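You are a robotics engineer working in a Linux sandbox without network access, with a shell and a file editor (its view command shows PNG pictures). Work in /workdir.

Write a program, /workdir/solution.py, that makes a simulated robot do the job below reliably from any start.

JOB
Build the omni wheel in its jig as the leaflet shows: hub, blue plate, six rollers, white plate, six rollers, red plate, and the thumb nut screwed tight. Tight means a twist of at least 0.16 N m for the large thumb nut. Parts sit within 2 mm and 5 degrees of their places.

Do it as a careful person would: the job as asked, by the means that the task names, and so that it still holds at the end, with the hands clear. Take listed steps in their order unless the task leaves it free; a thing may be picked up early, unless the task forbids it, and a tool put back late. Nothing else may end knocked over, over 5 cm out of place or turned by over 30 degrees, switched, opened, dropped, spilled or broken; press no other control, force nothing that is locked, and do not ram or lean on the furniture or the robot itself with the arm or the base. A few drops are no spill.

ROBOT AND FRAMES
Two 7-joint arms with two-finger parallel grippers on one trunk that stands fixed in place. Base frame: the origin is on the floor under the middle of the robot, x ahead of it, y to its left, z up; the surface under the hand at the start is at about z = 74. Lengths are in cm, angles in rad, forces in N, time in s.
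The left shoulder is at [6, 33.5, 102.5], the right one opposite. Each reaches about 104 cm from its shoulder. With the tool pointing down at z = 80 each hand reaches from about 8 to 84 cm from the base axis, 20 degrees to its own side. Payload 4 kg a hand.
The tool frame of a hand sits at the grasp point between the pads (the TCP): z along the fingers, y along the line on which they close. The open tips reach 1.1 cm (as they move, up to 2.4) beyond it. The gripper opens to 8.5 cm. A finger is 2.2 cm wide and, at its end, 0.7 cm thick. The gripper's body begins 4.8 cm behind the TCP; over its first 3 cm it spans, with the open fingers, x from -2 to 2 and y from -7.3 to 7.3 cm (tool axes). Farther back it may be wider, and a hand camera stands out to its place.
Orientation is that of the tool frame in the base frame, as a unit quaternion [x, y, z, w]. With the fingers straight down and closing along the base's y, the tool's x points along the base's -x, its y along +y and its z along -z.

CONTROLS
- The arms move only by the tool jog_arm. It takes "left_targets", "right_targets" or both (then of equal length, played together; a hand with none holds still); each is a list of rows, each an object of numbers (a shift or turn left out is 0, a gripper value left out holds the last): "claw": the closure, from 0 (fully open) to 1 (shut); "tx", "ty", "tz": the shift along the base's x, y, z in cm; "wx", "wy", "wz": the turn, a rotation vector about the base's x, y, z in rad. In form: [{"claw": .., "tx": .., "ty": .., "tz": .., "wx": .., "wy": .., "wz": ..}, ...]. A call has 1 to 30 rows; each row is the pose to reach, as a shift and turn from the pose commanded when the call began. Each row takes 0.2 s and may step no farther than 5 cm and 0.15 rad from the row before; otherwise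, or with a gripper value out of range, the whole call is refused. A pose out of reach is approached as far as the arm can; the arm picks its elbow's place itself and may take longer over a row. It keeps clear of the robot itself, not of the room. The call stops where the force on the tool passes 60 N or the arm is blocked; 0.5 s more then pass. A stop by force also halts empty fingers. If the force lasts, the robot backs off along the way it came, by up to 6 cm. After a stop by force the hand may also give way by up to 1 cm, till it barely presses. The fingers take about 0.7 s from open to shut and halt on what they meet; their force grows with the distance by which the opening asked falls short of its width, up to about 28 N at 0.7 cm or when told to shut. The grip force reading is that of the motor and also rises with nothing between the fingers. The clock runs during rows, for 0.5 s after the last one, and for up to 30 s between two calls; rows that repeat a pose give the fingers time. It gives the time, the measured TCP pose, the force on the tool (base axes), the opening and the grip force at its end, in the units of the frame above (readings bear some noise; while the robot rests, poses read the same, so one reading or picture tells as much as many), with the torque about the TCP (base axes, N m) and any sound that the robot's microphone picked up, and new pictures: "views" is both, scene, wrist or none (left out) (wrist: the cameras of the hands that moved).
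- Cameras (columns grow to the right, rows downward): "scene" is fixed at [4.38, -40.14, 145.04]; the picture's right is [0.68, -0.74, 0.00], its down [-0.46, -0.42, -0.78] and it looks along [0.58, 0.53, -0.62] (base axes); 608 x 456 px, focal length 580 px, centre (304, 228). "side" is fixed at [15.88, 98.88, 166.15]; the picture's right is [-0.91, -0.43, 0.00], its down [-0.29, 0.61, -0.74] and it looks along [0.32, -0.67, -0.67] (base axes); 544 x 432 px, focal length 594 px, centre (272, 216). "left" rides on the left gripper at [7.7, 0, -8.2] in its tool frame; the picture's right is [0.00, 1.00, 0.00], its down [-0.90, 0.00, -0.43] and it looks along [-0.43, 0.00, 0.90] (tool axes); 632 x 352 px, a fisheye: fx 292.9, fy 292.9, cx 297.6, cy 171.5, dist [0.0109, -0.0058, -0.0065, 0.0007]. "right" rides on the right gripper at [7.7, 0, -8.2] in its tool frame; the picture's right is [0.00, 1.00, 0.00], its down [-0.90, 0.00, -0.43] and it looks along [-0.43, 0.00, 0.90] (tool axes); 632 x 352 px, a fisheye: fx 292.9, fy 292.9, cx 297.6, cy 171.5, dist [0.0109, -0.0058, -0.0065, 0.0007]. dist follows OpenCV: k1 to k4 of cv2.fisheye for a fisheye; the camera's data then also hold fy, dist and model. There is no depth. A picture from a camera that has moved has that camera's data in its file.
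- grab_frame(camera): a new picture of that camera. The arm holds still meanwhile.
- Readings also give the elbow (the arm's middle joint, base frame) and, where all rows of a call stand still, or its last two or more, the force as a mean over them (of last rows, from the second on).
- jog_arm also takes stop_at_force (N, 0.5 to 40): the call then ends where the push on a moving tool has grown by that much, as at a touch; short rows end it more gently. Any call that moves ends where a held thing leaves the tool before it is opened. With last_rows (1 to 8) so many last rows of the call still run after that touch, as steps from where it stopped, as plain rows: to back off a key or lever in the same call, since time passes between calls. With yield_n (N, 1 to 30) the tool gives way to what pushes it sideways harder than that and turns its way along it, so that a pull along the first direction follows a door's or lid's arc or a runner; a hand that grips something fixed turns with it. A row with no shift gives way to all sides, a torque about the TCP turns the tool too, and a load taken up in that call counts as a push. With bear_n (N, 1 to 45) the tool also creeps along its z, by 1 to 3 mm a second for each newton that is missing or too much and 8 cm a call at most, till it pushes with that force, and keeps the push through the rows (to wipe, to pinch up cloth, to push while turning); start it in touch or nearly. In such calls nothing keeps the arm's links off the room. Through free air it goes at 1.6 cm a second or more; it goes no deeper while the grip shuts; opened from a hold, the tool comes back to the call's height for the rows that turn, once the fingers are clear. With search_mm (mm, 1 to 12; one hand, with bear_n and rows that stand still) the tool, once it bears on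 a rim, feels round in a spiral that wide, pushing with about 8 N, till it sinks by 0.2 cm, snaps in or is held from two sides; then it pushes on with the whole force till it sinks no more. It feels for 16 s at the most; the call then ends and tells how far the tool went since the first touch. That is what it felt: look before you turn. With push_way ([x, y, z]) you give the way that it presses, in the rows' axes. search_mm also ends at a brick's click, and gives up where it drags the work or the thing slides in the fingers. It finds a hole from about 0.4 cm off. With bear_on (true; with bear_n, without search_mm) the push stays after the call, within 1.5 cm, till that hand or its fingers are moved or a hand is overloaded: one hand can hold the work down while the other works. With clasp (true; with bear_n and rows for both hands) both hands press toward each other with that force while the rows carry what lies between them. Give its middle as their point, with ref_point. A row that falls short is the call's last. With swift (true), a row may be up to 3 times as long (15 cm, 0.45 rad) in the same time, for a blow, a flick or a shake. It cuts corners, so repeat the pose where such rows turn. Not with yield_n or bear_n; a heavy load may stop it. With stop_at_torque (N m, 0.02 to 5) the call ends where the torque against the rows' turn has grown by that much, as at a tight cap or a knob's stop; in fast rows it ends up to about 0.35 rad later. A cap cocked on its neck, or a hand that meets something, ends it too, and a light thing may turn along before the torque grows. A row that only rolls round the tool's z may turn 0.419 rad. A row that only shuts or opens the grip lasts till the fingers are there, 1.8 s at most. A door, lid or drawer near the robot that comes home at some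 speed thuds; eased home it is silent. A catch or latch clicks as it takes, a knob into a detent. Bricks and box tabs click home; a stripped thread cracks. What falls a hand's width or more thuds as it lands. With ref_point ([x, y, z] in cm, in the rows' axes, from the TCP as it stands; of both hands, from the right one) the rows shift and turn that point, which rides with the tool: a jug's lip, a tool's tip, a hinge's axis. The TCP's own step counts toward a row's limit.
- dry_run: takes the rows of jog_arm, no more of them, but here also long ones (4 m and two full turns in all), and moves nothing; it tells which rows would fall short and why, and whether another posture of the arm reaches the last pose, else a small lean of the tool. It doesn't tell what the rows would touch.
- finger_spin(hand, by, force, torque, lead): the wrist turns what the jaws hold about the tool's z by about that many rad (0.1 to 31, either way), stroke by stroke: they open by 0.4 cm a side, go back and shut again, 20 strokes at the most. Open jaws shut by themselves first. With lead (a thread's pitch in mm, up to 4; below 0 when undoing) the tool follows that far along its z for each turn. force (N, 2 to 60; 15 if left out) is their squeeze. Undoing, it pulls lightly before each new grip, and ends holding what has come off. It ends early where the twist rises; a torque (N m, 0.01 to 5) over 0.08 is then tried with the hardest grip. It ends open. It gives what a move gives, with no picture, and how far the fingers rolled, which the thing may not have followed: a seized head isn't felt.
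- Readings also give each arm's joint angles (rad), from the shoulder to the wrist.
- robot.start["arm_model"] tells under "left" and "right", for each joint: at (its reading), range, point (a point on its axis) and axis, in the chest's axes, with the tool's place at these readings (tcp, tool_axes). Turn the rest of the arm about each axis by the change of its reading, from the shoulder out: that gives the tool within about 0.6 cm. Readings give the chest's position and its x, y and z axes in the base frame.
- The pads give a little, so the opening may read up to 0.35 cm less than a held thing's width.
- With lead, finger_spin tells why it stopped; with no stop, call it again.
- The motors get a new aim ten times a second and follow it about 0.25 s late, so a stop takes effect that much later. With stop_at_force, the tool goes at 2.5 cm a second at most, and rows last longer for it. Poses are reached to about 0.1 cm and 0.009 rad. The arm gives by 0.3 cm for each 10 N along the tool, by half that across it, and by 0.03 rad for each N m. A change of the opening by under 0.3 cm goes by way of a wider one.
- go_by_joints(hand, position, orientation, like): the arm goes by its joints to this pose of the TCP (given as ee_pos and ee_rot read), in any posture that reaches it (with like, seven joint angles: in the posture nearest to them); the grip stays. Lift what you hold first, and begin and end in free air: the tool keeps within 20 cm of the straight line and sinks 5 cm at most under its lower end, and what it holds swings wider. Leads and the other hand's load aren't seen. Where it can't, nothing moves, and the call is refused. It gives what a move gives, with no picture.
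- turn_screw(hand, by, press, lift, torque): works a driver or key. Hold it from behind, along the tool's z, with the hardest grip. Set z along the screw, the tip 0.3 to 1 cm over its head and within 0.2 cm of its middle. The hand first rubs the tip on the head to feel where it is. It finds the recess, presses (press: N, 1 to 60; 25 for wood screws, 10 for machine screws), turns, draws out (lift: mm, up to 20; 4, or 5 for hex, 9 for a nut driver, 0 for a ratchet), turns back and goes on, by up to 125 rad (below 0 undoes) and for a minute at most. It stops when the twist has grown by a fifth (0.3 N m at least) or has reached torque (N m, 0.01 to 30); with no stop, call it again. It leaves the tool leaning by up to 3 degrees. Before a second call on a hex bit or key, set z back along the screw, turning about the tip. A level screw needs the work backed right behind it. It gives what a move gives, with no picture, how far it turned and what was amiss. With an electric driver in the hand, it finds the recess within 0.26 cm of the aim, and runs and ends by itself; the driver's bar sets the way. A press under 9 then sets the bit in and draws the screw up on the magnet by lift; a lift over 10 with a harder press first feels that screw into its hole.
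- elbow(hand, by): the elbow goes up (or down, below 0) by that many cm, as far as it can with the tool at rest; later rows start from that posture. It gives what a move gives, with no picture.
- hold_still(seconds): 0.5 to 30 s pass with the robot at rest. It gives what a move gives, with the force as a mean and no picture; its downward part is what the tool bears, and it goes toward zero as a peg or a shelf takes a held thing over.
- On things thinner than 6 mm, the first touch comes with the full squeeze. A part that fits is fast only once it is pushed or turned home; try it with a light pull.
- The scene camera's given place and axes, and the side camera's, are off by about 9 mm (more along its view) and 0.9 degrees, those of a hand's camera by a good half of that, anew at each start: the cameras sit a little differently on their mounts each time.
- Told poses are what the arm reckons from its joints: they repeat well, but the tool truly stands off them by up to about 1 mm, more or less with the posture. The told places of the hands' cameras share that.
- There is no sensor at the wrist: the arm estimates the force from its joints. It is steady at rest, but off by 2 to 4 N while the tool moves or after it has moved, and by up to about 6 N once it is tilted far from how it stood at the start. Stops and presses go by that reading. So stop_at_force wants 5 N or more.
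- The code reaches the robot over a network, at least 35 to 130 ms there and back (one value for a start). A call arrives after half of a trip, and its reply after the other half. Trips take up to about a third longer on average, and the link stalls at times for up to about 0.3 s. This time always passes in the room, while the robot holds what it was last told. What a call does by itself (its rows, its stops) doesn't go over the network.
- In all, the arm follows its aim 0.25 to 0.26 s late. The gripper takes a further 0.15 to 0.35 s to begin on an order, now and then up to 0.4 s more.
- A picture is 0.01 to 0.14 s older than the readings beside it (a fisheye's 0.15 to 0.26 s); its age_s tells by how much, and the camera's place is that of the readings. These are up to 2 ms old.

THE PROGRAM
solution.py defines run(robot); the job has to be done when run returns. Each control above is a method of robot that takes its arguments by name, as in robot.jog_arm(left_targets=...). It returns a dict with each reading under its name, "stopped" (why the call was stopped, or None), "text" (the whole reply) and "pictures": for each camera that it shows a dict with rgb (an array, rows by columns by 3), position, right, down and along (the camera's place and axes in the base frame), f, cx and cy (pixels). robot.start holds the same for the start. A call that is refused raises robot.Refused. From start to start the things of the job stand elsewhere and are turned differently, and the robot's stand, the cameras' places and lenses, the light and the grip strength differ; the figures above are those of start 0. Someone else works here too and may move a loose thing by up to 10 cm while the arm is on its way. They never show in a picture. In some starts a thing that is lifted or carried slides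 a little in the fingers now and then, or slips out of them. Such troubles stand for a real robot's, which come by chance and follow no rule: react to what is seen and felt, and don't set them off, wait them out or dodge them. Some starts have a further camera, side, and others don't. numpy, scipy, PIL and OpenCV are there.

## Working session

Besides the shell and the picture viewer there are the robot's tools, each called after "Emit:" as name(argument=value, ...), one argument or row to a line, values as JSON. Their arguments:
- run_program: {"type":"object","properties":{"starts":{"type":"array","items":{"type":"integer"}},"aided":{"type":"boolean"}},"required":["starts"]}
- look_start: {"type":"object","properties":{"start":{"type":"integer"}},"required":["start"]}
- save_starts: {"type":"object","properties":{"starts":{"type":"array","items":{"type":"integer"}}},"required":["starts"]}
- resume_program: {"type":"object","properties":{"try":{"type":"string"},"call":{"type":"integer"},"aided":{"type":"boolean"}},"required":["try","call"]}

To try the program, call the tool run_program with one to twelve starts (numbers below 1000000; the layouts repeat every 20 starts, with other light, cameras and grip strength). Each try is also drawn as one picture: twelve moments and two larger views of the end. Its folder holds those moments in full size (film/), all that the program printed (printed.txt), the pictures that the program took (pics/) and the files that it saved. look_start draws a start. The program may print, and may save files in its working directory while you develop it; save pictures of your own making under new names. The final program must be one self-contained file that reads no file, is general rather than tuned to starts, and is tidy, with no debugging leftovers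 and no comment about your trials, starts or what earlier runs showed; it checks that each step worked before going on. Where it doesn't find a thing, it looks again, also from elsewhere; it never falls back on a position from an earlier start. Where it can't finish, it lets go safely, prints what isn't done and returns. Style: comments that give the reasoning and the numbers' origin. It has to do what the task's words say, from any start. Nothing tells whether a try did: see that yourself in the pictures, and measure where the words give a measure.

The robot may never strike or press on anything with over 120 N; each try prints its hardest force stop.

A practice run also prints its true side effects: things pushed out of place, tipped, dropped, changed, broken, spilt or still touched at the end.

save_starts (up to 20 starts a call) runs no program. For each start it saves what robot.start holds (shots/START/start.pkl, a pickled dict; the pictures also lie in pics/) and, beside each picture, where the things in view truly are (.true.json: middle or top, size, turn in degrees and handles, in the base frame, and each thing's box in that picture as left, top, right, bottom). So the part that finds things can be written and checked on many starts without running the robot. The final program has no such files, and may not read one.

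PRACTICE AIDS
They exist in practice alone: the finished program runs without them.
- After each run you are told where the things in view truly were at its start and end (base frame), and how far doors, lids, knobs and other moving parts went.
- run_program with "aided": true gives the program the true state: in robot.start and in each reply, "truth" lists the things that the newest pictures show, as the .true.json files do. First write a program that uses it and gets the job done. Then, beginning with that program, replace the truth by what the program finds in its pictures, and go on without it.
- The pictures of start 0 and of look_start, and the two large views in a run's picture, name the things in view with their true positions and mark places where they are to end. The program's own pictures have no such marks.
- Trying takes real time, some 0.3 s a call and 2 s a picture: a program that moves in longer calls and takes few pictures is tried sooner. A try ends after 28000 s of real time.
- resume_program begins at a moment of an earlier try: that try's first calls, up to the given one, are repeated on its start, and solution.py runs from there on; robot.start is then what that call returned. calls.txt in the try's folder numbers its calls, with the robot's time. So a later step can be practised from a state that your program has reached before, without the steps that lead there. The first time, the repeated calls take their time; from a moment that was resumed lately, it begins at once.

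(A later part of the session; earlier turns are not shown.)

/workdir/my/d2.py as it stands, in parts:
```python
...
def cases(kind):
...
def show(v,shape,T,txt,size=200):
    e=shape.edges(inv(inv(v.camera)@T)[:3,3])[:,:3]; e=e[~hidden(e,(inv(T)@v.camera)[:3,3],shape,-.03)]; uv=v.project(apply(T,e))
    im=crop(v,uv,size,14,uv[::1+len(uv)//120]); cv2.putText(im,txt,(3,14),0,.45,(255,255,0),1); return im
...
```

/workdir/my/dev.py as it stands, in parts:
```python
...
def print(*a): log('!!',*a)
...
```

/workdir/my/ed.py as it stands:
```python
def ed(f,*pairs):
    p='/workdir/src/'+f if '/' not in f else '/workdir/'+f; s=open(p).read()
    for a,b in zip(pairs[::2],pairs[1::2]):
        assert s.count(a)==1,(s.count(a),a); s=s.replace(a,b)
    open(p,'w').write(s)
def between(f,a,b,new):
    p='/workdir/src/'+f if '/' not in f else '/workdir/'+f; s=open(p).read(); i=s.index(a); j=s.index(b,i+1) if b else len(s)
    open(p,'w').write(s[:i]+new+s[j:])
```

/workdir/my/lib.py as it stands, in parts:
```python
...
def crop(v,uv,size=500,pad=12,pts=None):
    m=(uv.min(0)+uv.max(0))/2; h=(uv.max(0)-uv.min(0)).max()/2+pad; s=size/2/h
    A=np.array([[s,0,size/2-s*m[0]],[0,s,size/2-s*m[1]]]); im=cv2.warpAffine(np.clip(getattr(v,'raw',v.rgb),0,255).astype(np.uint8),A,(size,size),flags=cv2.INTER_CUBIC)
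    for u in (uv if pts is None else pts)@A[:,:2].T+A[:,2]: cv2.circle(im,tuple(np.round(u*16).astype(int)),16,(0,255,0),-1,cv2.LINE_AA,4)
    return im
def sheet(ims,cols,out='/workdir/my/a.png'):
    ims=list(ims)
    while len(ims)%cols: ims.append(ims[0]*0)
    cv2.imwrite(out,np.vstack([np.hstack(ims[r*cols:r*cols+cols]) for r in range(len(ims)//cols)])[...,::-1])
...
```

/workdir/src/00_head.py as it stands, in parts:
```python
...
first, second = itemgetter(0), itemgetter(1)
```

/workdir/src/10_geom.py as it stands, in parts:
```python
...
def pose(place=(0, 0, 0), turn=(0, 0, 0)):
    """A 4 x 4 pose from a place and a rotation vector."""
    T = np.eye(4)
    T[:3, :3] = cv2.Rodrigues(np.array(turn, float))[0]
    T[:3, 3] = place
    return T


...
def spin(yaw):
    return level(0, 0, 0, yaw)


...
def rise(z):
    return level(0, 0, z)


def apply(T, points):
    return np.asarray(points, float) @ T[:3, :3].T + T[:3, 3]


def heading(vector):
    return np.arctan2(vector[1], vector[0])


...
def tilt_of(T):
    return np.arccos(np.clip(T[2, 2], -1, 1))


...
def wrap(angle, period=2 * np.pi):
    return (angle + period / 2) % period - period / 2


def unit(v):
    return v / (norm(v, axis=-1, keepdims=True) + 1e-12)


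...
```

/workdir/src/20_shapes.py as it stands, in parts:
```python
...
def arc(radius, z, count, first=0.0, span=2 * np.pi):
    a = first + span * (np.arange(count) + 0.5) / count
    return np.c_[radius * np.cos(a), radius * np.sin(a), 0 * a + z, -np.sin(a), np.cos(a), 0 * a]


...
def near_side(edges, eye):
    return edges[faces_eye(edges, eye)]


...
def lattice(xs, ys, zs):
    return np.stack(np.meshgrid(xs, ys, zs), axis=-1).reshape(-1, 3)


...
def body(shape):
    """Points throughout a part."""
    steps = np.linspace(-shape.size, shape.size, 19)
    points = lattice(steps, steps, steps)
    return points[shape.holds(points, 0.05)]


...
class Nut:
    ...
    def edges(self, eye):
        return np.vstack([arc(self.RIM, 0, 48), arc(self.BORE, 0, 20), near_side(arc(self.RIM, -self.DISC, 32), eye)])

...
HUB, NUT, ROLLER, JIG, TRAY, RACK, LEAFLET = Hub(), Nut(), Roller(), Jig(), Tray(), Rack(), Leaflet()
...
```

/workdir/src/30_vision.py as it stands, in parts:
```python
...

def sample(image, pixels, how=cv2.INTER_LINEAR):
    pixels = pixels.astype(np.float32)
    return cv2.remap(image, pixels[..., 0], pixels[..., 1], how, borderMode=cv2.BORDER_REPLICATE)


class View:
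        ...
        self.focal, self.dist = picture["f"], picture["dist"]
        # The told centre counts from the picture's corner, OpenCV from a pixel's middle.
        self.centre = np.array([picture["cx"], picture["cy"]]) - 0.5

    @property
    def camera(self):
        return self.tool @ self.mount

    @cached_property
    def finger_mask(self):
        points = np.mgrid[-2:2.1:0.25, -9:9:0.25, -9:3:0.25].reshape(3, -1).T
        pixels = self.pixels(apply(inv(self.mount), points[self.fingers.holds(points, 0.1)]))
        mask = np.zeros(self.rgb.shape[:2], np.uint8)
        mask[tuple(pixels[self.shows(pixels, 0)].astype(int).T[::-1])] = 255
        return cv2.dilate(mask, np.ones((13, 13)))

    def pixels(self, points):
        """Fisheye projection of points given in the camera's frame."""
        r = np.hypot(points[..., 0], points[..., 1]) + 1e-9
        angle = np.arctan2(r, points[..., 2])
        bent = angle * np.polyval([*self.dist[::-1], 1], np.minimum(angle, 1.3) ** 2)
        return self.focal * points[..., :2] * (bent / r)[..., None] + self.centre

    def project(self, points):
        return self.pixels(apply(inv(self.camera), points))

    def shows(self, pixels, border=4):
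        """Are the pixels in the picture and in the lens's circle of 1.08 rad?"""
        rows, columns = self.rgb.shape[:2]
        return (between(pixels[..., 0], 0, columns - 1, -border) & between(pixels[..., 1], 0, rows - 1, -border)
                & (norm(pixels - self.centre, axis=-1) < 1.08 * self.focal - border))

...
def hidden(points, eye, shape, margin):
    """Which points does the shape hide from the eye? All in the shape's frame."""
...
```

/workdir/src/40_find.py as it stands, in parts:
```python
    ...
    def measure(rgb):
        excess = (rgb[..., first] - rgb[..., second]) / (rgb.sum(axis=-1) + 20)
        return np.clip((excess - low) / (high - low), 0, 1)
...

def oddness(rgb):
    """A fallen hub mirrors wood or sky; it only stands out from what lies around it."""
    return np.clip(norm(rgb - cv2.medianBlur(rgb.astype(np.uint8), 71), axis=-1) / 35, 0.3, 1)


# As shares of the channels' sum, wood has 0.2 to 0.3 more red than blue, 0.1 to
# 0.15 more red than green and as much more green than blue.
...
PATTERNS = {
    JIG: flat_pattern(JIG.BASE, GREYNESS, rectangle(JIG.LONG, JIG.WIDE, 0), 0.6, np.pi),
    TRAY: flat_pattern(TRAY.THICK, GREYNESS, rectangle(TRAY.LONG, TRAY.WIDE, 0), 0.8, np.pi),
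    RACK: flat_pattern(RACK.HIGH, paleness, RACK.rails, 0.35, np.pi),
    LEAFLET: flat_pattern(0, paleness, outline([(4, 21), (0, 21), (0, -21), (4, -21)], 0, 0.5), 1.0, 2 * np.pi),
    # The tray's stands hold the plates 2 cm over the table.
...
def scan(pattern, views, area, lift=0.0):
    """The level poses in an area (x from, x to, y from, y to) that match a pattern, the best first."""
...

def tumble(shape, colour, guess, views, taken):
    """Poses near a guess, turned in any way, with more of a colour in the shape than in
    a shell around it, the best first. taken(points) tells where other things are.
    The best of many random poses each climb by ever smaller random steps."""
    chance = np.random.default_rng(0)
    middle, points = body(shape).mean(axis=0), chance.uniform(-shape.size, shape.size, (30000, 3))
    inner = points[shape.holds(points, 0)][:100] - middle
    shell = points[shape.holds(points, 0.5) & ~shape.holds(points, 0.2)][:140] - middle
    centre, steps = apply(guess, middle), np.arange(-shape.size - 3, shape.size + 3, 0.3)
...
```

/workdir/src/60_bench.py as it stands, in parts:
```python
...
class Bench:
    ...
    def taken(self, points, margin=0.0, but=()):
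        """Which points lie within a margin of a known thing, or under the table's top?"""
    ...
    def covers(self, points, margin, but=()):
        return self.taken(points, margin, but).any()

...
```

View /workdir/my/a.png

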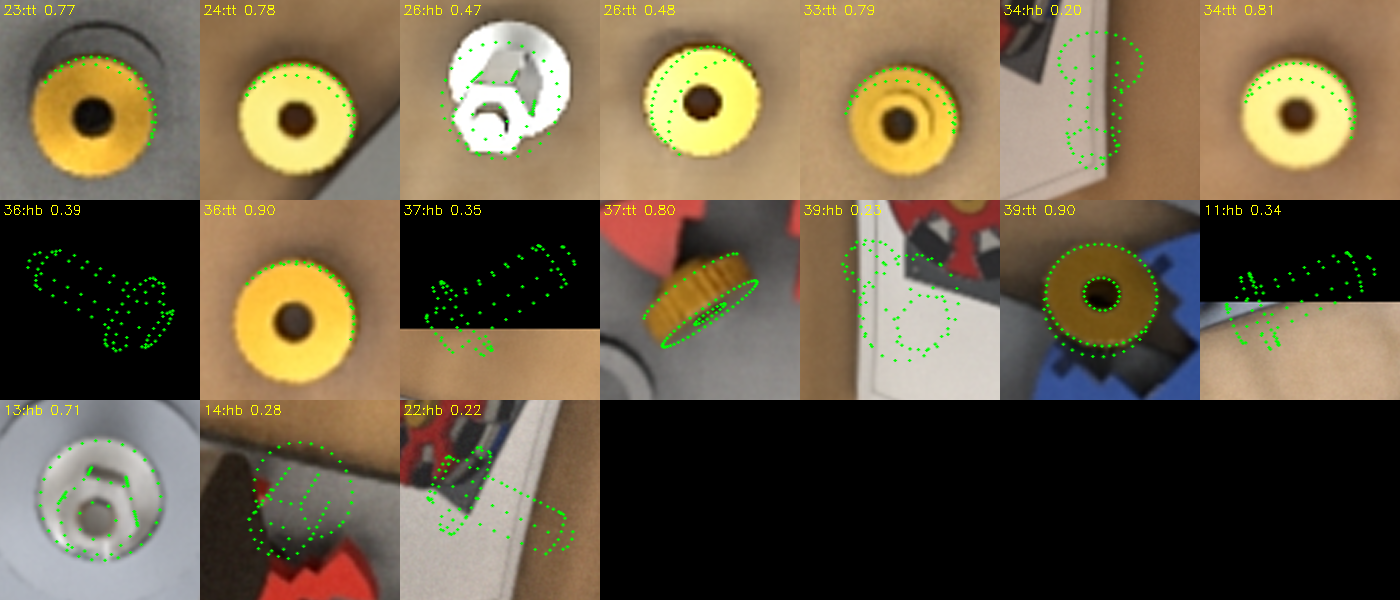

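```bash
cd /workdir/my && rm found.pkl; cat > d3.py <<'E'
from d2 import *
ims=[];B=[];out=[]
for c,b,part,views in cases(['hub']):
    q=[q for q in views[1].truth if q['name']=='hex hub'][0]; m=np.array(q['centre']); v=views[1]
    uv=v.project(m+lattice((-5,5),(-5,5),0)); ims.append(crop(v,uv,155,0,np.zeros((0,2)))); raw=v.raw
    v.raw=np.dstack([oddness(v.rgb)*255]*3); B.append(crop(v,uv,155,0,np.zeros((0,2)))); v.raw=raw
    F=tumble(HUB,oddness,pose(m+(.5,.5,.5))@rise(-2.6),views,b.taken)
    x,y,_=c['at']
    rank=[[k for k,(s,T) in enumerate([p for p in scan(pt,views,(x-16,x+16,y-16,y+16),1.) if not b.covers(apply(p[1]@pt.rests[0],[[0,0,2.6]]),0,[part])]) if norm(T[:2,3]-m[:2])<2.5][:1] for pt in PATTERNS[HUB]]
    print(c['run'][-2:],q['tilt'],rank,*[f"{s:.2f}/e{norm(apply(T,(0,0,3.2))-m):.1f}/t{np.degrees(tilt_of(T)):.0f}/{b.measure(part,views,[T@spin(a) for a in (0,.35,.7)],(.5,.5,.5,.15,.15,.3))[1]:.2f}" for s,T in F[:6]])
sheet(ims+B,len(ims))
E
python d3.py
```

```text
26 0 [[0], [9]] 0.36/e1.3/t139/0.28 0.36/e1.2/t131/0.27 0.35/e0.7/t24/0.31 0.35/e1.9/t103/0.22 0.35/e0.8/t26/0.26 0.35/e1.4/t27/0.31
34 0 [[0], [6]] 0.37/e1.2/t29/0.32 0.37/e1.0/t33/0.21 0.37/e2.5/t25/0.21 0.36/e1.2/t144/0.17 0.36/e0.6/t138/0.18 0.36/e0.7/t135/0.17
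36 104 [[3], [0]] 0.36/e1.7/t24/0.27 0.36/e1.9/t31/0.29 0.36/e1.4/t115/0.19 0.35/e1.3/t116/0.24 0.35/e1.4/t67/0.36 0.35/e2.2/t16/0.21
37 13 [[0], [6]] 0.32/e0.9/t34/0.24 0.32/e0.9/t40/0.20 0.32/e1.5/t30/0.22 0.32/e1.2/t34/0.24 0.32/e0.6/t35/0.37 0.32/e1.1/t135/0.20
39 120 [[6], [1]] 0.33/e2.4/t104/0.17 0.32/e1.8/t123/0.18 0.32/e2.5/t102/0.17 0.32/e2.9/t32/0.20 0.32/e2.5/t107/0.18 0.31/e2.7/t101/0.17
11 125 [[9], [4]] 0.37/e1.0/t37/0.19 0.37/e1.0/t40/0.26 0.36/e0.6/t46/0.30 0.36/e0.5/t45/0.35 0.36/e0.6/t45/0.30 0.35/e1.2/t42/0.23
13 13 [[2], [24]] 0.33/e0.5/t45/0.19 0.33/e0.6/t39/0.29 0.32/e0.7/t32/0.36 0.32/e0.9/t34/0.35 0.32/e0.8/t39/0.26 0.32/e0.6/t31/0.23
14 17 [[0], [5]] 0.33/e2.3/t48/0.20 0.33/e2.3/t58/0.20 0.32/e3.4/t19/0.28 0.32/e1.3/t146/0.23 0.32/e2.8/t52/0.21 0.32/e1.7/t71/0.22
22 121 [[8], [5]] 0.28/e1.9/t63/0.20 0.28/e0.8/t123/0.45 0.27/e2.3/t77/0.23 0.27/e3.3/t105/0.23 0.27/e0.8/t138/0.28 0.27/e3.4/t94/0.21
```

View /workdir/my/a.png

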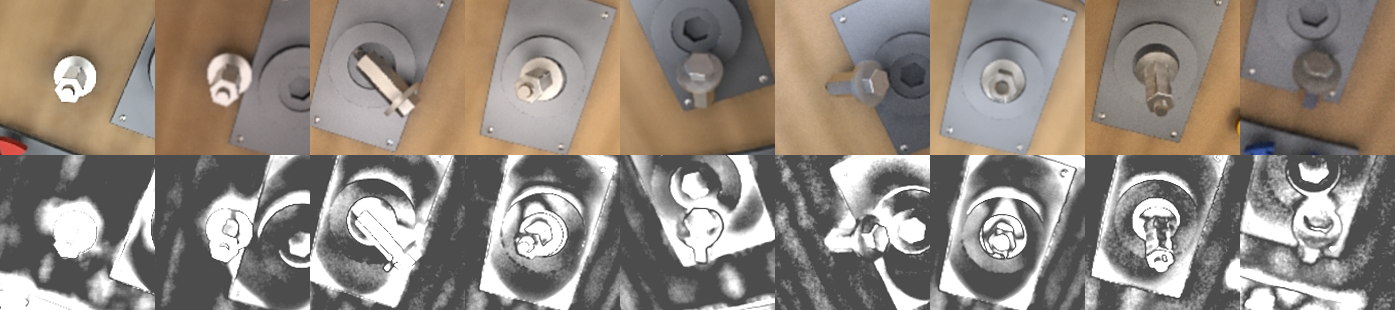

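```bash
cd /workdir/my && python - <<'E'
from ed import *
between('40_find.py','def oddness',"# As shares of the",'')
between('40_find.py','def tumble',None,'''@cache
def aspects(shape):
    """Directions all round a part, and 48 of the edge samples that show from each."""
    directions, samples = unit(np.random.default_rng(0).normal(size=(300, 3))), []
    for eye in 25 * directions:
        edges = shape.edges(eye)
        edges = edges[~hidden(edges[:, :3], eye, shape, -0.03)]
        samples.append(edges[np.linspace(0, len(edges) - 1, 48).astype(int)])
    return directions, np.array(samples)


def likeness(shape, poses, view, blur):
    """For many poses at once, how near the shape's edges lie to like edges of a view; blur is in px."""
    poses = inv(view.camera) @ poses
    to_camera, places = poses[:, :3, :3].transpose(0, 2, 1), poses[:, None, :3, 3]
    directions, samples = aspects(shape)
    edges = samples[np.argmin(np.sum(to_camera * places, axis=2) @ directions.T, axis=1)]
    pixels, ahead = (view.pixels((edges[..., :3] + k * edges[..., 3:]) @ to_camera + places) for k in (0, 0.01))
    slants = np.round(heading((ahead - pixels).T).T / np.pi * SLANTS).astype(int) % SLANTS
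    shown = view.shows(pixels)
    columns, rows = np.moveaxis(np.round(pixels).astype(int), -1, 0) * shown
    return np.mean(shown * np.exp(-view.edge_distances[slants, rows, columns] / blur), axis=1)


def tumble(shape, guess, views, taken):
    """Poses near a guess, turned in any way, that suit the views' edges, the best first.
    The best of many random poses climb by ever smaller random steps. They are kept out
    of other things, which taken(points) tells."""
    chance = np.random.default_rng(0)
    middle, inner = body(shape).mean(axis=0), chance.permutation(body(shape))[:30]
    steps = np.arange(-shape.size - 2, shape.size + 2, 0.3)
    corner = apply(guess, middle) + steps[0]
    solid = taken(apply(guess, middle) + lattice(steps, steps, steps)).reshape([len(steps)] * 3)

    def scores(poses, blur):
        points = inner @ poses[:, :3, :3].transpose(0, 2, 1) + poses[:, None, :3, 3]
        x, y, z = np.clip(np.round((points - corner) / 0.3), 0, len(steps) - 1).astype(int).T
        return np.mean([likeness(shape, poses, view, blur) for view in views], axis=0) - solid[y, x, z].mean(axis=0)

    def shaken(poses, count, turn, shift):
        change = np.tile(np.eye(4), (len(poses) * count, 1, 1))
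        change[:, :3, :3] = Rotation.from_rotvec(chance.normal(0, turn, (len(change), 3))).as_matrix()
        change[:, :3, 3] = chance.normal(middle, shift, (len(change), 3))
        change[::count] = pose(middle)
        return np.repeat(poses, count, axis=0) @ change @ pose(-middle)

    # A plate is too flat to come to rest steeply.
    poses = shaken([guess], 12000, 0.17 if isinstance(shape, Plate) else 2, 1.0)
    best = np.argsort(-scores(poses, 4))[:80]
    for size in np.geomspace(0.35, 0.03, 18):
        poses = shaken(poses[best], 12, size / norm(inner - middle, axis=1).mean(), size)
        score = scores(poses, 1 + 8 * size)
        best = np.argmax(score.reshape(-1, 12), axis=1) + np.arange(0, len(score), 12)
    return poses[best[np.argsort(-score[best])]]

''')
ed('30_vision.py','''    def pixels(self, points):''','''    @cached_property
    def edge_distances(self):
        """For each of some slants, how far each pixel is from an edge that runs so."""
        dx, dy = (cv2.Sobel(self.rgb, -1, *order) for order in ((1, 0), (0, 1)))
        edges = (cv2.Canny(dx.astype(np.int16), dy.astype(np.int16), 25, 45, L2gradient=True) > 0) & (self.finger_mask == 0)
        slant = np.arctan2(-2 * np.sum(dx * dy, axis=2), np.sum(dy * dy - dx * dx, axis=2)) / 2
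        return np.array([cv2.distanceTransform(np.uint8(~(edges & (abs(wrap(slant - a, np.pi)) < 0.3))), cv2.DIST_L2, 3)
                         for a in np.arange(SLANTS) * np.pi / SLANTS])

    def pixels(self, points):''','''

def sample(''','''SLANTS = 12


def sample(''')
ed('20_shapes.py','''        return np.vstack([arc(self.RIM, 0, 48), arc(self.BORE, 0, 20), near''','''        if eye[2] < -self.DISC:
            return np.vstack([arc(self.RIM, -self.DISC, 48), arc(self.COLLAR, -self.HIGH, 28),
                              arc(self.BORE, -self.HIGH, 20), near_side(arc(self.RIM, 0, 32), eye)])
        return np.vstack([arc(self.RIM, 0, 48), arc(self.BORE, 0, 20), near''')
E
cat > d3.py <<'E'
from d2 import *
ims=[];B=[];out=[]
for c,b,part,views in cases(['hub']):
    q=[q for q in views[1].truth if q['name']=='hex hub'][0]; m=np.array(q['centre']); v=views[1]
    uv=v.project(m+lattice((-5,5),(-5,5),0)); raw=v.raw
    v.raw=np.dstack([(v.edge_distances.min(0)==0)*255]*3); B.append(crop(v,uv,155,0,np.zeros((0,2)))); v.raw=raw
    t=time.time(); F=tumble(HUB,pose(m+(.7,.7,.7))@rise(-2.6),views,b.taken); t=time.time()-t
    print(c['run'][-2:],q['tilt'],f'{t:.1f}s',*[f"{np.mean([likeness(HUB,T[None],v,1.2) for v in views]):.2f}/e{norm(apply(T,(0,0,3.2))-m):.1f}/t{np.degrees(tilt_of(T)):.0f}/{b.measure(part,views,[T@spin(a) for a in (0,.35,.7)],(.5,.5,.5,.15,.15,.3))[1]:.2f}" for T in F[[0,1,3,8]]])
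    ims.append(show(v,HUB,F[0],'',155))
sheet(ims+B,len(ims))
E
python d3.py
```

```text
26 0 1.3s 0.57/e0.1/t1/0.81 0.57/e0.1/t1/0.80 0.56/e0.1/t0/0.81 0.55/e0.2/t1/0.81
34 0 0.9s 0.61/e0.1/t1/0.80 0.60/e0.1/t1/0.80 0.59/e0.1/t1/0.79 0.57/e0.1/t1/0.80
36 104 0.9s 0.56/e0.4/t104/0.63 0.55/e0.3/t103/0.63 0.54/e0.3/t102/0.63 0.53/e0.3/t103/0.62
37 13 0.9s 0.63/e0.4/t14/0.74 0.62/e0.3/t13/0.74 0.61/e0.3/t14/0.74 0.59/e0.2/t13/0.73
39 120 0.9s 0.56/e0.1/t120/0.71 0.56/e0.1/t119/0.71 0.56/e0.2/t120/0.71 0.54/e0.2/t119/0.71
11 125 0.9s 0.58/e0.1/t124/0.72 0.57/e0.2/t125/0.72 0.57/e0.1/t124/0.72 0.56/e0.1/t124/0.72
13 13 1.0s 0.61/e0.1/t14/0.70 0.60/e0.1/t12/0.70 0.58/e0.2/t13/0.72 0.57/e0.1/t13/0.70
14 17 0.9s 0.65/e0.1/t18/0.78 0.63/e0.1/t16/0.78 0.63/e0.1/t17/0.78 0.61/e0.0/t17/0.79
22 121 0.9s 0.55/e0.1/t122/0.62 0.53/e0.1/t120/0.62 0.52/e0.1/t120/0.62 0.51/e0.1/t121/0.64
```

View /workdir/my/a.png

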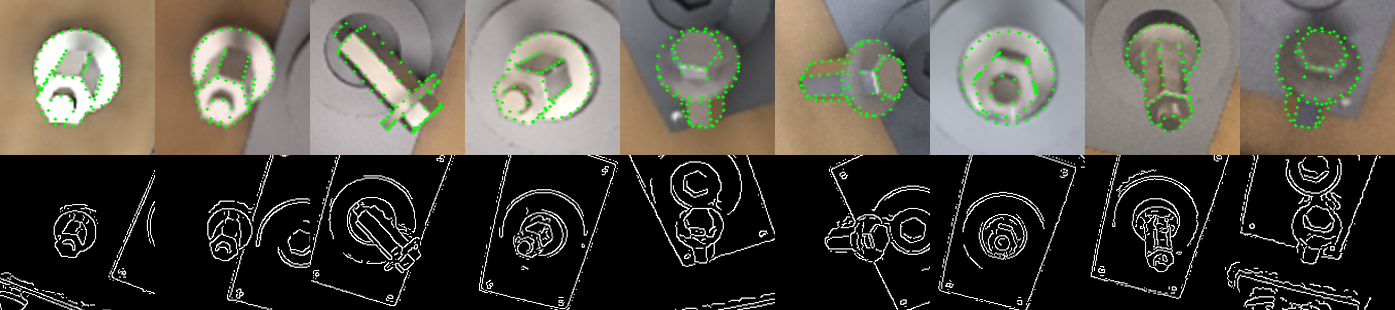

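```bash
cd /workdir; wc -l src/*.py; cat my/build.sh; cat src/00_head.py src/10_geom.py src/20_shapes.py
```

```text
   16 src/00_head.py
   73 src/10_geom.py
  325 src/20_shapes.py
  181 src/30_vision.py
  184 src/40_find.py
  143 src/50_hand.py
   73 src/55_handling.py
  141 src/60_bench.py
  363 src/70_job.py
 1499 total
#!/bin/bash
# build.sh [extra files]: concatenates src/*.py and the extras into solution.py
cd /workdir; cat src/*.py "$@" > solution.py; python -m py_compile solution.py && wc -l solution.py
"""Build the omni wheel in its jig."""
from bisect import bisect_left
from collections import Counter
from dataclasses import dataclass
from functools import cache, cached_property
from itertools import islice, product
from operator import itemgetter

import cv2
import numpy as np
from numpy.linalg import inv, norm
from scipy.spatial.transform import Rotation

TABLE = 74.0
first, second = itemgetter(0), itemgetter(1)

# ------------------------------------------------------------------ poses

UP = np.array([0.0, 0.0, 1.0])
SIXTH = np.pi / 3


def pose(place=(0, 0, 0), turn=(0, 0, 0)):
    """A 4 x 4 pose from a place and a rotation vector."""
    T = np.eye(4)
    T[:3, :3] = cv2.Rodrigues(np.array(turn, float))[0]
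    T[:3, 3] = place
    return T


def level(x, y, z, yaw=0.0):
    return pose((x, y, z), (0, 0, yaw))


def spin(yaw):
    return level(0, 0, 0, yaw)


def pitch(angle):
    return pose(turn=(0, angle, 0))


def rise(z):
    return level(0, 0, z)


def apply(T, points):
    return np.asarray(points, float) @ T[:3, :3].T + T[:3, 3]


def heading(vector):
    return np.arctan2(vector[1], vector[0])


def yaw_of(T):
    return heading(T[:3, 0])


def tilt_of(T):
    return np.arccos(np.clip(T[2, 2], -1, 1))


def levelled(T):
    return level(*T[:3, 3], yaw_of(T))


def turn_of(T):
    return Rotation.from_matrix(T[:3, :3]).as_rotvec()


def wrap(angle, period=2 * np.pi):
    return (angle + period / 2) % period - period / 2


def unit(v):
    return v / (norm(v, axis=-1, keepdims=True) + 1e-12)


def apart(A, B):
    """Distance of two poses in the table's plane."""
    return norm(A[:2, 3] - B[:2, 3])


def swing(a, b):
    """The shortest turn that takes direction a into b, as a rotation vector."""
    axis = np.cross(a, b)
    return unit(axis) * np.arctan2(norm(axis), np.dot(a, b))


# ----------------------------------------------------------------- shapes
# A shape gives its edges as seen from an eye (rows of point and tangent) and
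# tells which points lie in it. All sizes were measured in calibrated close-up
# pictures of the parts.

BACKWARD = (1, 1, 1, -1, -1, -1)


def line(a, b, count, trim=0.12):
    """Samples along an edge, short of its corners, where the blur bends it."""
    a, b = np.array(a, float), np.array(b, float)
    along = unit(b - a)
    points = np.linspace(a + trim * along, b - trim * along, count)
    return np.c_[points, np.tile(along, (count, 1))]


def arc(radius, z, count, first=0.0, span=2 * np.pi):
    a = first + span * (np.arange(count) + 0.5) / count
    return np.c_[radius * np.cos(a), radius * np.sin(a), 0 * a + z, -np.sin(a), np.cos(a), 0 * a]


def moved(T, edges):
    return np.c_[apply(T, edges[:, :3]), edges[:, 3:] @ T[:3, :3].T]


def sixfold(edges, first=0.0):
    return np.vstack([moved(spin(first + k * SIXTH), edges) for k in range(6)])


def outline(corners, z, spacing):
    return np.vstack([line((*a, z), (*b, z), max(2, int(norm(np.subtract(a, b)) / spacing)))
                      for a, b in zip(corners, corners[1:])])


def rectangle(a, b, z, spacing=0.5):
    return outline([(a, -b), (a, b), (-a, b), (-a, -b), (a, -b)], z, spacing)


def hexagon(flat, z, first=0.0):
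    side = flat * np.tan(SIXTH / 2)
    return sixfold(line((flat, -side, z), (flat, side, z), 6), first)


def faces_eye(edges, eye):
    """For a level outline run anticlockwise: does the wall under it face the eye?"""
    return np.sum((eye - edges[:, :3]) * np.cross(edges[:, 3:], UP), axis=1) > 0


def near_side(edges, eye):
    return edges[faces_eye(edges, eye)]


def far_side(edges, eye):
    return edges[~faces_eye(edges, eye)]


def crisp(edges, eye, depth):
    """Leave out edges whose wall shows as a sliver of 0.4 to 4 px (at 293 px to
    the radian): its upper and lower edge blur into one that lies between them."""
    sight = eye - edges[:, :3]
    across = unit(np.cross(sight, edges[:, 3:]))
    wall = 293 * depth * abs(across[:, 2]) / norm(sight, axis=1)
    return edges[~faces_eye(edges, eye) | (wall < 0.4) | (wall > 4)]


def sector(P, first=0.0):
    """Coordinates of points along and across the nearest of six directions."""
    a = wrap(np.arctan2(P[..., 1], P[..., 0]) - first, SIXTH)
    r = np.hypot(P[..., 0], P[..., 1])
    return r * np.cos(a), r * abs(np.sin(a))


def between(values, low, high, margin):
    return (values > low - margin) & (values < high + margin)


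def in_disc(P, radius, low, high, margin):
    return (np.hypot(P[..., 0], P[..., 1]) < radius + margin) & between(P[..., 2], low, high, margin)


def in_box(P, a, b, low, high, margin):
    return (abs(P[..., 0]) < a + margin) & (abs(P[..., 1]) < b + margin) & between(P[..., 2], low, high, margin)


def lattice(xs, ys, zs):
    return np.stack(np.meshgrid(xs, ys, zs), axis=-1).reshape(-1, 3)


@cache
def body(shape):
    """Points throughout a part."""
    steps = np.linspace(-shape.size, shape.size, 19)
    points = lattice(steps, steps, steps)
    return points[shape.holds(points, 0.05)]


class Fingers:
    """Both fingers at one opening, in the tool's frame."""
    HALF, THICK, LONG = 1.096, 0.66, 3.75
    size = 12.0

    def __init__(self, width):
        self.face = width / 2 + 0.012
        self.tip = self.reach(width)

    @staticmethod
    def reach(width):
        """How far the tips stand beyond the TCP: they swing on links of 5.715 cm."""
        return 2.38 - 5.715 + np.sqrt(5.715 ** 2 - (width / 2 - 0.572) ** 2)

    def silhouette(self, grow=0.0):
        """The part of the pads' outline that stands dark against the room."""
        x, z, edges = self.HALF + grow, self.tip + grow, []
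        for y in (self.face, -self.face):
            out = np.sign(y)
            edges += [line((-x, y, z), (x, y, z), 8, 0.4),
                      line((-x, y, z), (-x, y, z - self.LONG), 14, 0.5),
                      line((x - 0.073, y, z - 0.229), (x - 0.073, y + out * self.THICK, z - 0.229), 5)]
        return np.vstack(edges)

    def edges(self, eye):
        x, z, edges = self.HALF, self.tip, [self.silhouette()]
        for side in (1, -1):
            inner, outer = side * (self.face + 0.146), side * (self.face + self.THICK)
            edges += [line((x, y, z), (x, y, z - self.LONG), 14, 0.4) for y in (inner, outer)]
            edges.append(line((x, inner, z - self.LONG), (x, outer, z - self.LONG), 4))
        return np.vstack(edges)

    def holds(self, P, margin):
        x, out, back = abs(P[..., 0]), abs(P[..., 1]) - self.face, self.tip - P[..., 2]
        pad = (x < self.HALF + margin) & between(out, 0, self.THICK, margin) & between(back, 0.2, self.LONG, margin)
        rib = (x < 0.8 + margin) & between(out, 0.5, 1.5, margin) & between(back, 0.7, 5, margin)
        links = (x < 2 + margin) & between(out, 0.1, 4, margin) & between(back, 4.2, 11, margin)
        return pad | rib | links

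    def envelope(self):
        """Points on what may bump: pads, ribs, links, palm, camera, the box opposite it, wrist."""
        sides = np.array([[1], [-1]])
        return np.vstack([
            lattice((-self.HALF, 0, self.HALF), sides * (self.face + np.array([0, self.THICK])),
                    self.tip - np.array([0, 0.7, 1.5, 2.5, 3.7])),
            lattice((-0.7, 0.7), sides * (self.face + 1.4), self.tip - np.array([2.5, 4])),
            lattice((-1.5, 1.5), sides * (self.face + np.array([1, 3])), self.tip - np.array([5.2, 7])),
            lattice((-2, 0, 2), (-3, -1, 1, 3), -4.8),
            lattice((6.5, 8.4, 10.3), (-2, 0, 2), (-7.7, -10, -12)),
            lattice((-3.5, -6), (-2, 0, 2), (-8, -12)),
            lattice(8.5, (-4.5, 0, 4.5), (-14, -17)),
            *(arc(4.5, z, 8)[:, :3] for z in (-9, -14, -20, -26, -32))])


class Plate:
    """A plate: the origin is the middle of its top, x points at a roller's pocket.

    Each pocket narrows inward to a notch for a finger. hole is the angle from a
    pocket to a flat of the hexagonal hole. The white plate has a second star
    under the first, turned by half a pocket."""
    RIM, NOTCH, NOTCH_HALF, STEP, POCKET_HALF, HOLE = 6.05, 2.755, 1.15, 3.975, 1.68, 0.965
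    AXLE, SLOT_HALF, SLOT_END = 5.16, 0.24, 2.28
    size = 7.0

    def __init__(self, thick, star, hole, slots):
        self.thick, self.star, self.hole = thick, star, hole
        w, inner, outer = self.POCKET_HALF, self.AXLE - self.SLOT_HALF, self.AXLE + self.SLOT_HALF
        side = [(self.NOTCH, self.NOTCH_HALF), (self.STEP, self.NOTCH_HALF), (self.STEP, w)]
        if slots:
            side += [(inner, w), (inner, self.SLOT_END), (outer, self.SLOT_END), (outer, w)]
        else:
            side.append((np.sqrt(self.RIM ** 2 - w ** 2), w))
        pocket = outline([(x, -y) for x, y in side[::-1]] + side, 0, 0.22)
        gap = np.arcsin(w / self.RIM) + 0.03
        self.top = np.vstack([sixfold(np.vstack([pocket, arc(self.RIM, 0, 10, gap, SIXTH - 2 * gap)])),
                              hexagon(self.HOLE, 0, hole) * BACKWARD])

    def edges(self, eye):
        return crisp(self.top, eye, 0.9)

    def holds(self, P, margin):
        along, across = sector(P, np.where(P[..., 2] < -self.star, SIXTH / 2, 0) if self.star < self.thick else 0)
        cut = (((along > self.NOTCH + margin) & (across < self.NOTCH_HALF - margin))
               | ((along > self.STEP + margin) & (across < self.POCKET_HALF - margin))
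               | (sector(P, self.hole)[0] < self.HOLE - margin))
        return in_disc(P, self.RIM, -self.thick, 0, margin) & ~cut


class Hub:
    """The hub: the origin is the middle of its foot, x is normal to a flat."""
    FLAT, FLANGE, STUB, SEAT, SHOULDER, STUD, TOP = 0.91, 1.8, 1.0, 1.4, 5.6, 0.45, 6.4
    size = 7.0

    def edges(self, eye):
        corner = (self.FLAT, self.FLAT * np.tan(SIXTH / 2))
        edges = [arc(self.FLANGE, self.SEAT, 56), hexagon(self.FLAT, self.SHOULDER), arc(self.STUD, self.TOP, 14),
                 sixfold(line((*corner, self.SEAT), (*corner, self.SHOULDER), 12, 0.25))]
        if unit(eye)[2] < 0.7:
            edges += [arc(self.FLANGE, self.STUB, 40), hexagon(self.FLAT, 0),
                      sixfold(line((*corner, 0), (*corner, self.STUB), 3))]
        return np.vstack(edges)

    def holds(self, P, margin):
        shaft = (sector(P)[0] < self.FLAT + margin) & between(P[..., 2], 0, self.SHOULDER, margin)
        return shaft | in_disc(P, self.FLANGE, self.STUB, self.SEAT, margin) | in_disc(P, self.STUD, 0, self.TOP, margin)


class Nut:
    """The thumb nut, a knurled disc on a collar: the origin is the middle of its top."""
    RIM, BORE, DISC, COLLAR, HIGH = 1.565, 0.5, 0.9, 0.9, 1.3
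    size = 2.5

    def edges(self, eye):
        if eye[2] < -self.DISC:
            return np.vstack([arc(self.RIM, -self.DISC, 48), arc(self.COLLAR, -self.HIGH, 28),
                              arc(self.BORE, -self.HIGH, 20), near_side(arc(self.RIM, 0, 32), eye)])
        return np.vstack([arc(self.RIM, 0, 48), arc(self.BORE, 0, 20), near_side(arc(self.RIM, -self.DISC, 32), eye)])

    def holds(self, P, margin):
        return in_disc(P, self.RIM, -self.DISC, 0, margin) | in_disc(P, self.COLLAR, -self.HIGH, 0, margin)


class Roller:
    """A roller, a barrel on a pin: the origin is its middle, x its axis."""
    BELLY, END, HALF, PIN, PIN_END = 1.085, 0.865, 1.61, 0.2, 2.2
    size = 2.6

    def radius(self, x):
        return self.BELLY - (self.BELLY - self.END) * (x / self.HALF) ** 2

    @staticmethod
    def contour(x, r, slope, eye):
        """Where the lines of sight graze a body turned about x."""
        graze = (r + slope * (eye[0] - x)) / np.hypot(eye[1], eye[2])
        edges = []
        for side in (1, -1):
            a = np.arctan2(eye[2], eye[1]) + side * np.arccos(np.clip(graze, -1, 1))
            along = unit(np.c_[0 * x + 1, slope * np.cos(a), slope * np.sin(a)])
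            edges.append(np.c_[x, r * np.cos(a), r * np.sin(a), along])
        return edges

    def edges(self, eye):
        x = np.linspace(-1, 1, 14) * (self.HALF - 0.12)
        edges = self.contour(x, self.radius(x), -2 * (self.BELLY - self.END) * x / self.HALF ** 2, eye)
        for end in (1, -1):
            rim = arc(self.END, end * self.HALF, 28)[:, [2, 0, 1, 5, 3, 4]]
            # Of an end's rim only the half against the background has contrast.
            toward = unit(rim[:, 1:3]) @ unit(eye[1:])
            edges.append(rim[toward < -0.2] if end * eye[0] > self.HALF else rim[toward > 0.3])
        return np.vstack(edges)

    def holds(self, P, margin):
        x, r = abs(P[..., 0]), np.hypot(P[..., 1], P[..., 2])
        return (((x < self.HALF + margin) & (r < self.radius(x) + margin))
                | ((x < self.PIN_END + margin) & (r < self.PIN + margin)))


class Jig:
    """The jig: the origin is the floor of its socket, level with the base plate's
    top; x runs along the plate and is normal to a flat of the socket."""
    LONG, WIDE, BASE, BOSS, HIGH, RECESS, SOCKET = 7.5, 4.5, 0.4, 3.59, 1.4, 1.97, 0.965
    size = 9.0

    def edges(self, eye):
        return np.vstack([crisp(rectangle(self.LONG, self.WIDE, 0, 0.4), eye, self.BASE),
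                          near_side(arc(self.BOSS, self.HIGH, 60), eye),
                          far_side(arc(self.RECESS, self.HIGH, 40), eye), hexagon(self.SOCKET, Hub.STUB)])

    def holds(self, P, margin):
        hollow = in_disc(P, self.RECESS, Hub.STUB, 9, -margin) | (sector(P)[0] < self.SOCKET - margin)
        return (in_box(P, self.LONG, self.WIDE, -self.BASE, 0, margin)
                | (in_disc(P, self.BOSS, 0, self.HIGH, margin) & ~hollow))


class Tray:
    """The board under the plates: the origin is the middle of its top."""
    LONG, WIDE, THICK = 12.95, 12.45, 1.0
    size = 19.0

    def edges(self, eye):
        return rectangle(self.LONG, self.WIDE, 0)

    def holds(self, P, margin):
        return in_box(P, self.LONG, self.WIDE, -self.THICK, 0, margin)


class Rack:
    """The rollers' rack: the origin is amid the rollers, x runs along their axes."""
    HALF, HIGH, FLOOR, RAIL_TOP, RAIL_END, RAIL = 9.5, 2.25, -1.35, 0.2, 8.5, (1.7, 2.4)
    ROWS, PITCH = (-6.0, 0.0, 6.0), 4.6
    size = 14.0

    def __init__(self):
        self.slots = [level(x, k * self.PITCH, 0) for x in self.ROWS for k in (-1.5, -0.5, 0.5, 1.5)]
        inner, outer = self.RAIL
        rail = np.vstack([line((outer, -2, self.RAIL_TOP), (outer, 2, self.RAIL_TOP), 6),
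                          line((inner, 2, self.RAIL_TOP), (inner, -2, self.RAIL_TOP), 6)])
        self.rails = np.vstack([moved(level(x, k * self.PITCH, 0, turn), rail)
                                for x in self.ROWS for k in (-1, 0, 1) for turn in (0, np.pi)])

    def edges(self, eye):
        return np.vstack([crisp(rectangle(self.HALF, self.HALF, self.FLOOR), eye, 0.9), crisp(self.rails, eye, 1.5)])

    def holds(self, P, margin):
        rail = between(abs(wrap(P[..., 0], self.ROWS[2])), *self.RAIL, margin)
        return (in_box(P, self.HALF, self.HALF, -self.HIGH, self.FLOOR, margin)
                | (rail & in_box(P, self.HALF - 1, self.RAIL_END, self.FLOOR, self.RAIL_TOP, margin)))


class Leaflet:
    """The leaflet and its prop: the origin is the middle of its foot, x points behind it."""
    HALF, HIGH, DEEP, SLOPE = 21.0, 26.0, 19.0, np.tan(np.radians(30))
    size = 38.0

    def edges(self, eye):
        return np.vstack([line((0, self.HALF, 0), (0, -self.HALF, 0), 60)]
                         + [line((0, y, 0), (12 * self.SLOPE, y, 12), 20) for y in (self.HALF, -self.HALF)])

    def holds(self, P, margin):
        front = P[..., 2] * self.SLOPE
        return between(P[..., 0], front, self.DEEP, margin) & in_box(P, self.DEEP, self.HALF, 0, self.HIGH, margin)


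HUB, NUT, ROLLER, JIG, TRAY, RACK, LEAFLET = Hub(), Nut(), Roller(), Jig(), Tray(), Rack(), Leaflet()
BLUE = Plate(thick=1.0, star=1.0, hole=0.0, slots=True)
WHITE = Plate(thick=2.4, star=1.5, hole=SIXTH / 2, slots=True)
RED = Plate(thick=0.9, star=0.9, hole=SIXTH / 2, slots=False)
```

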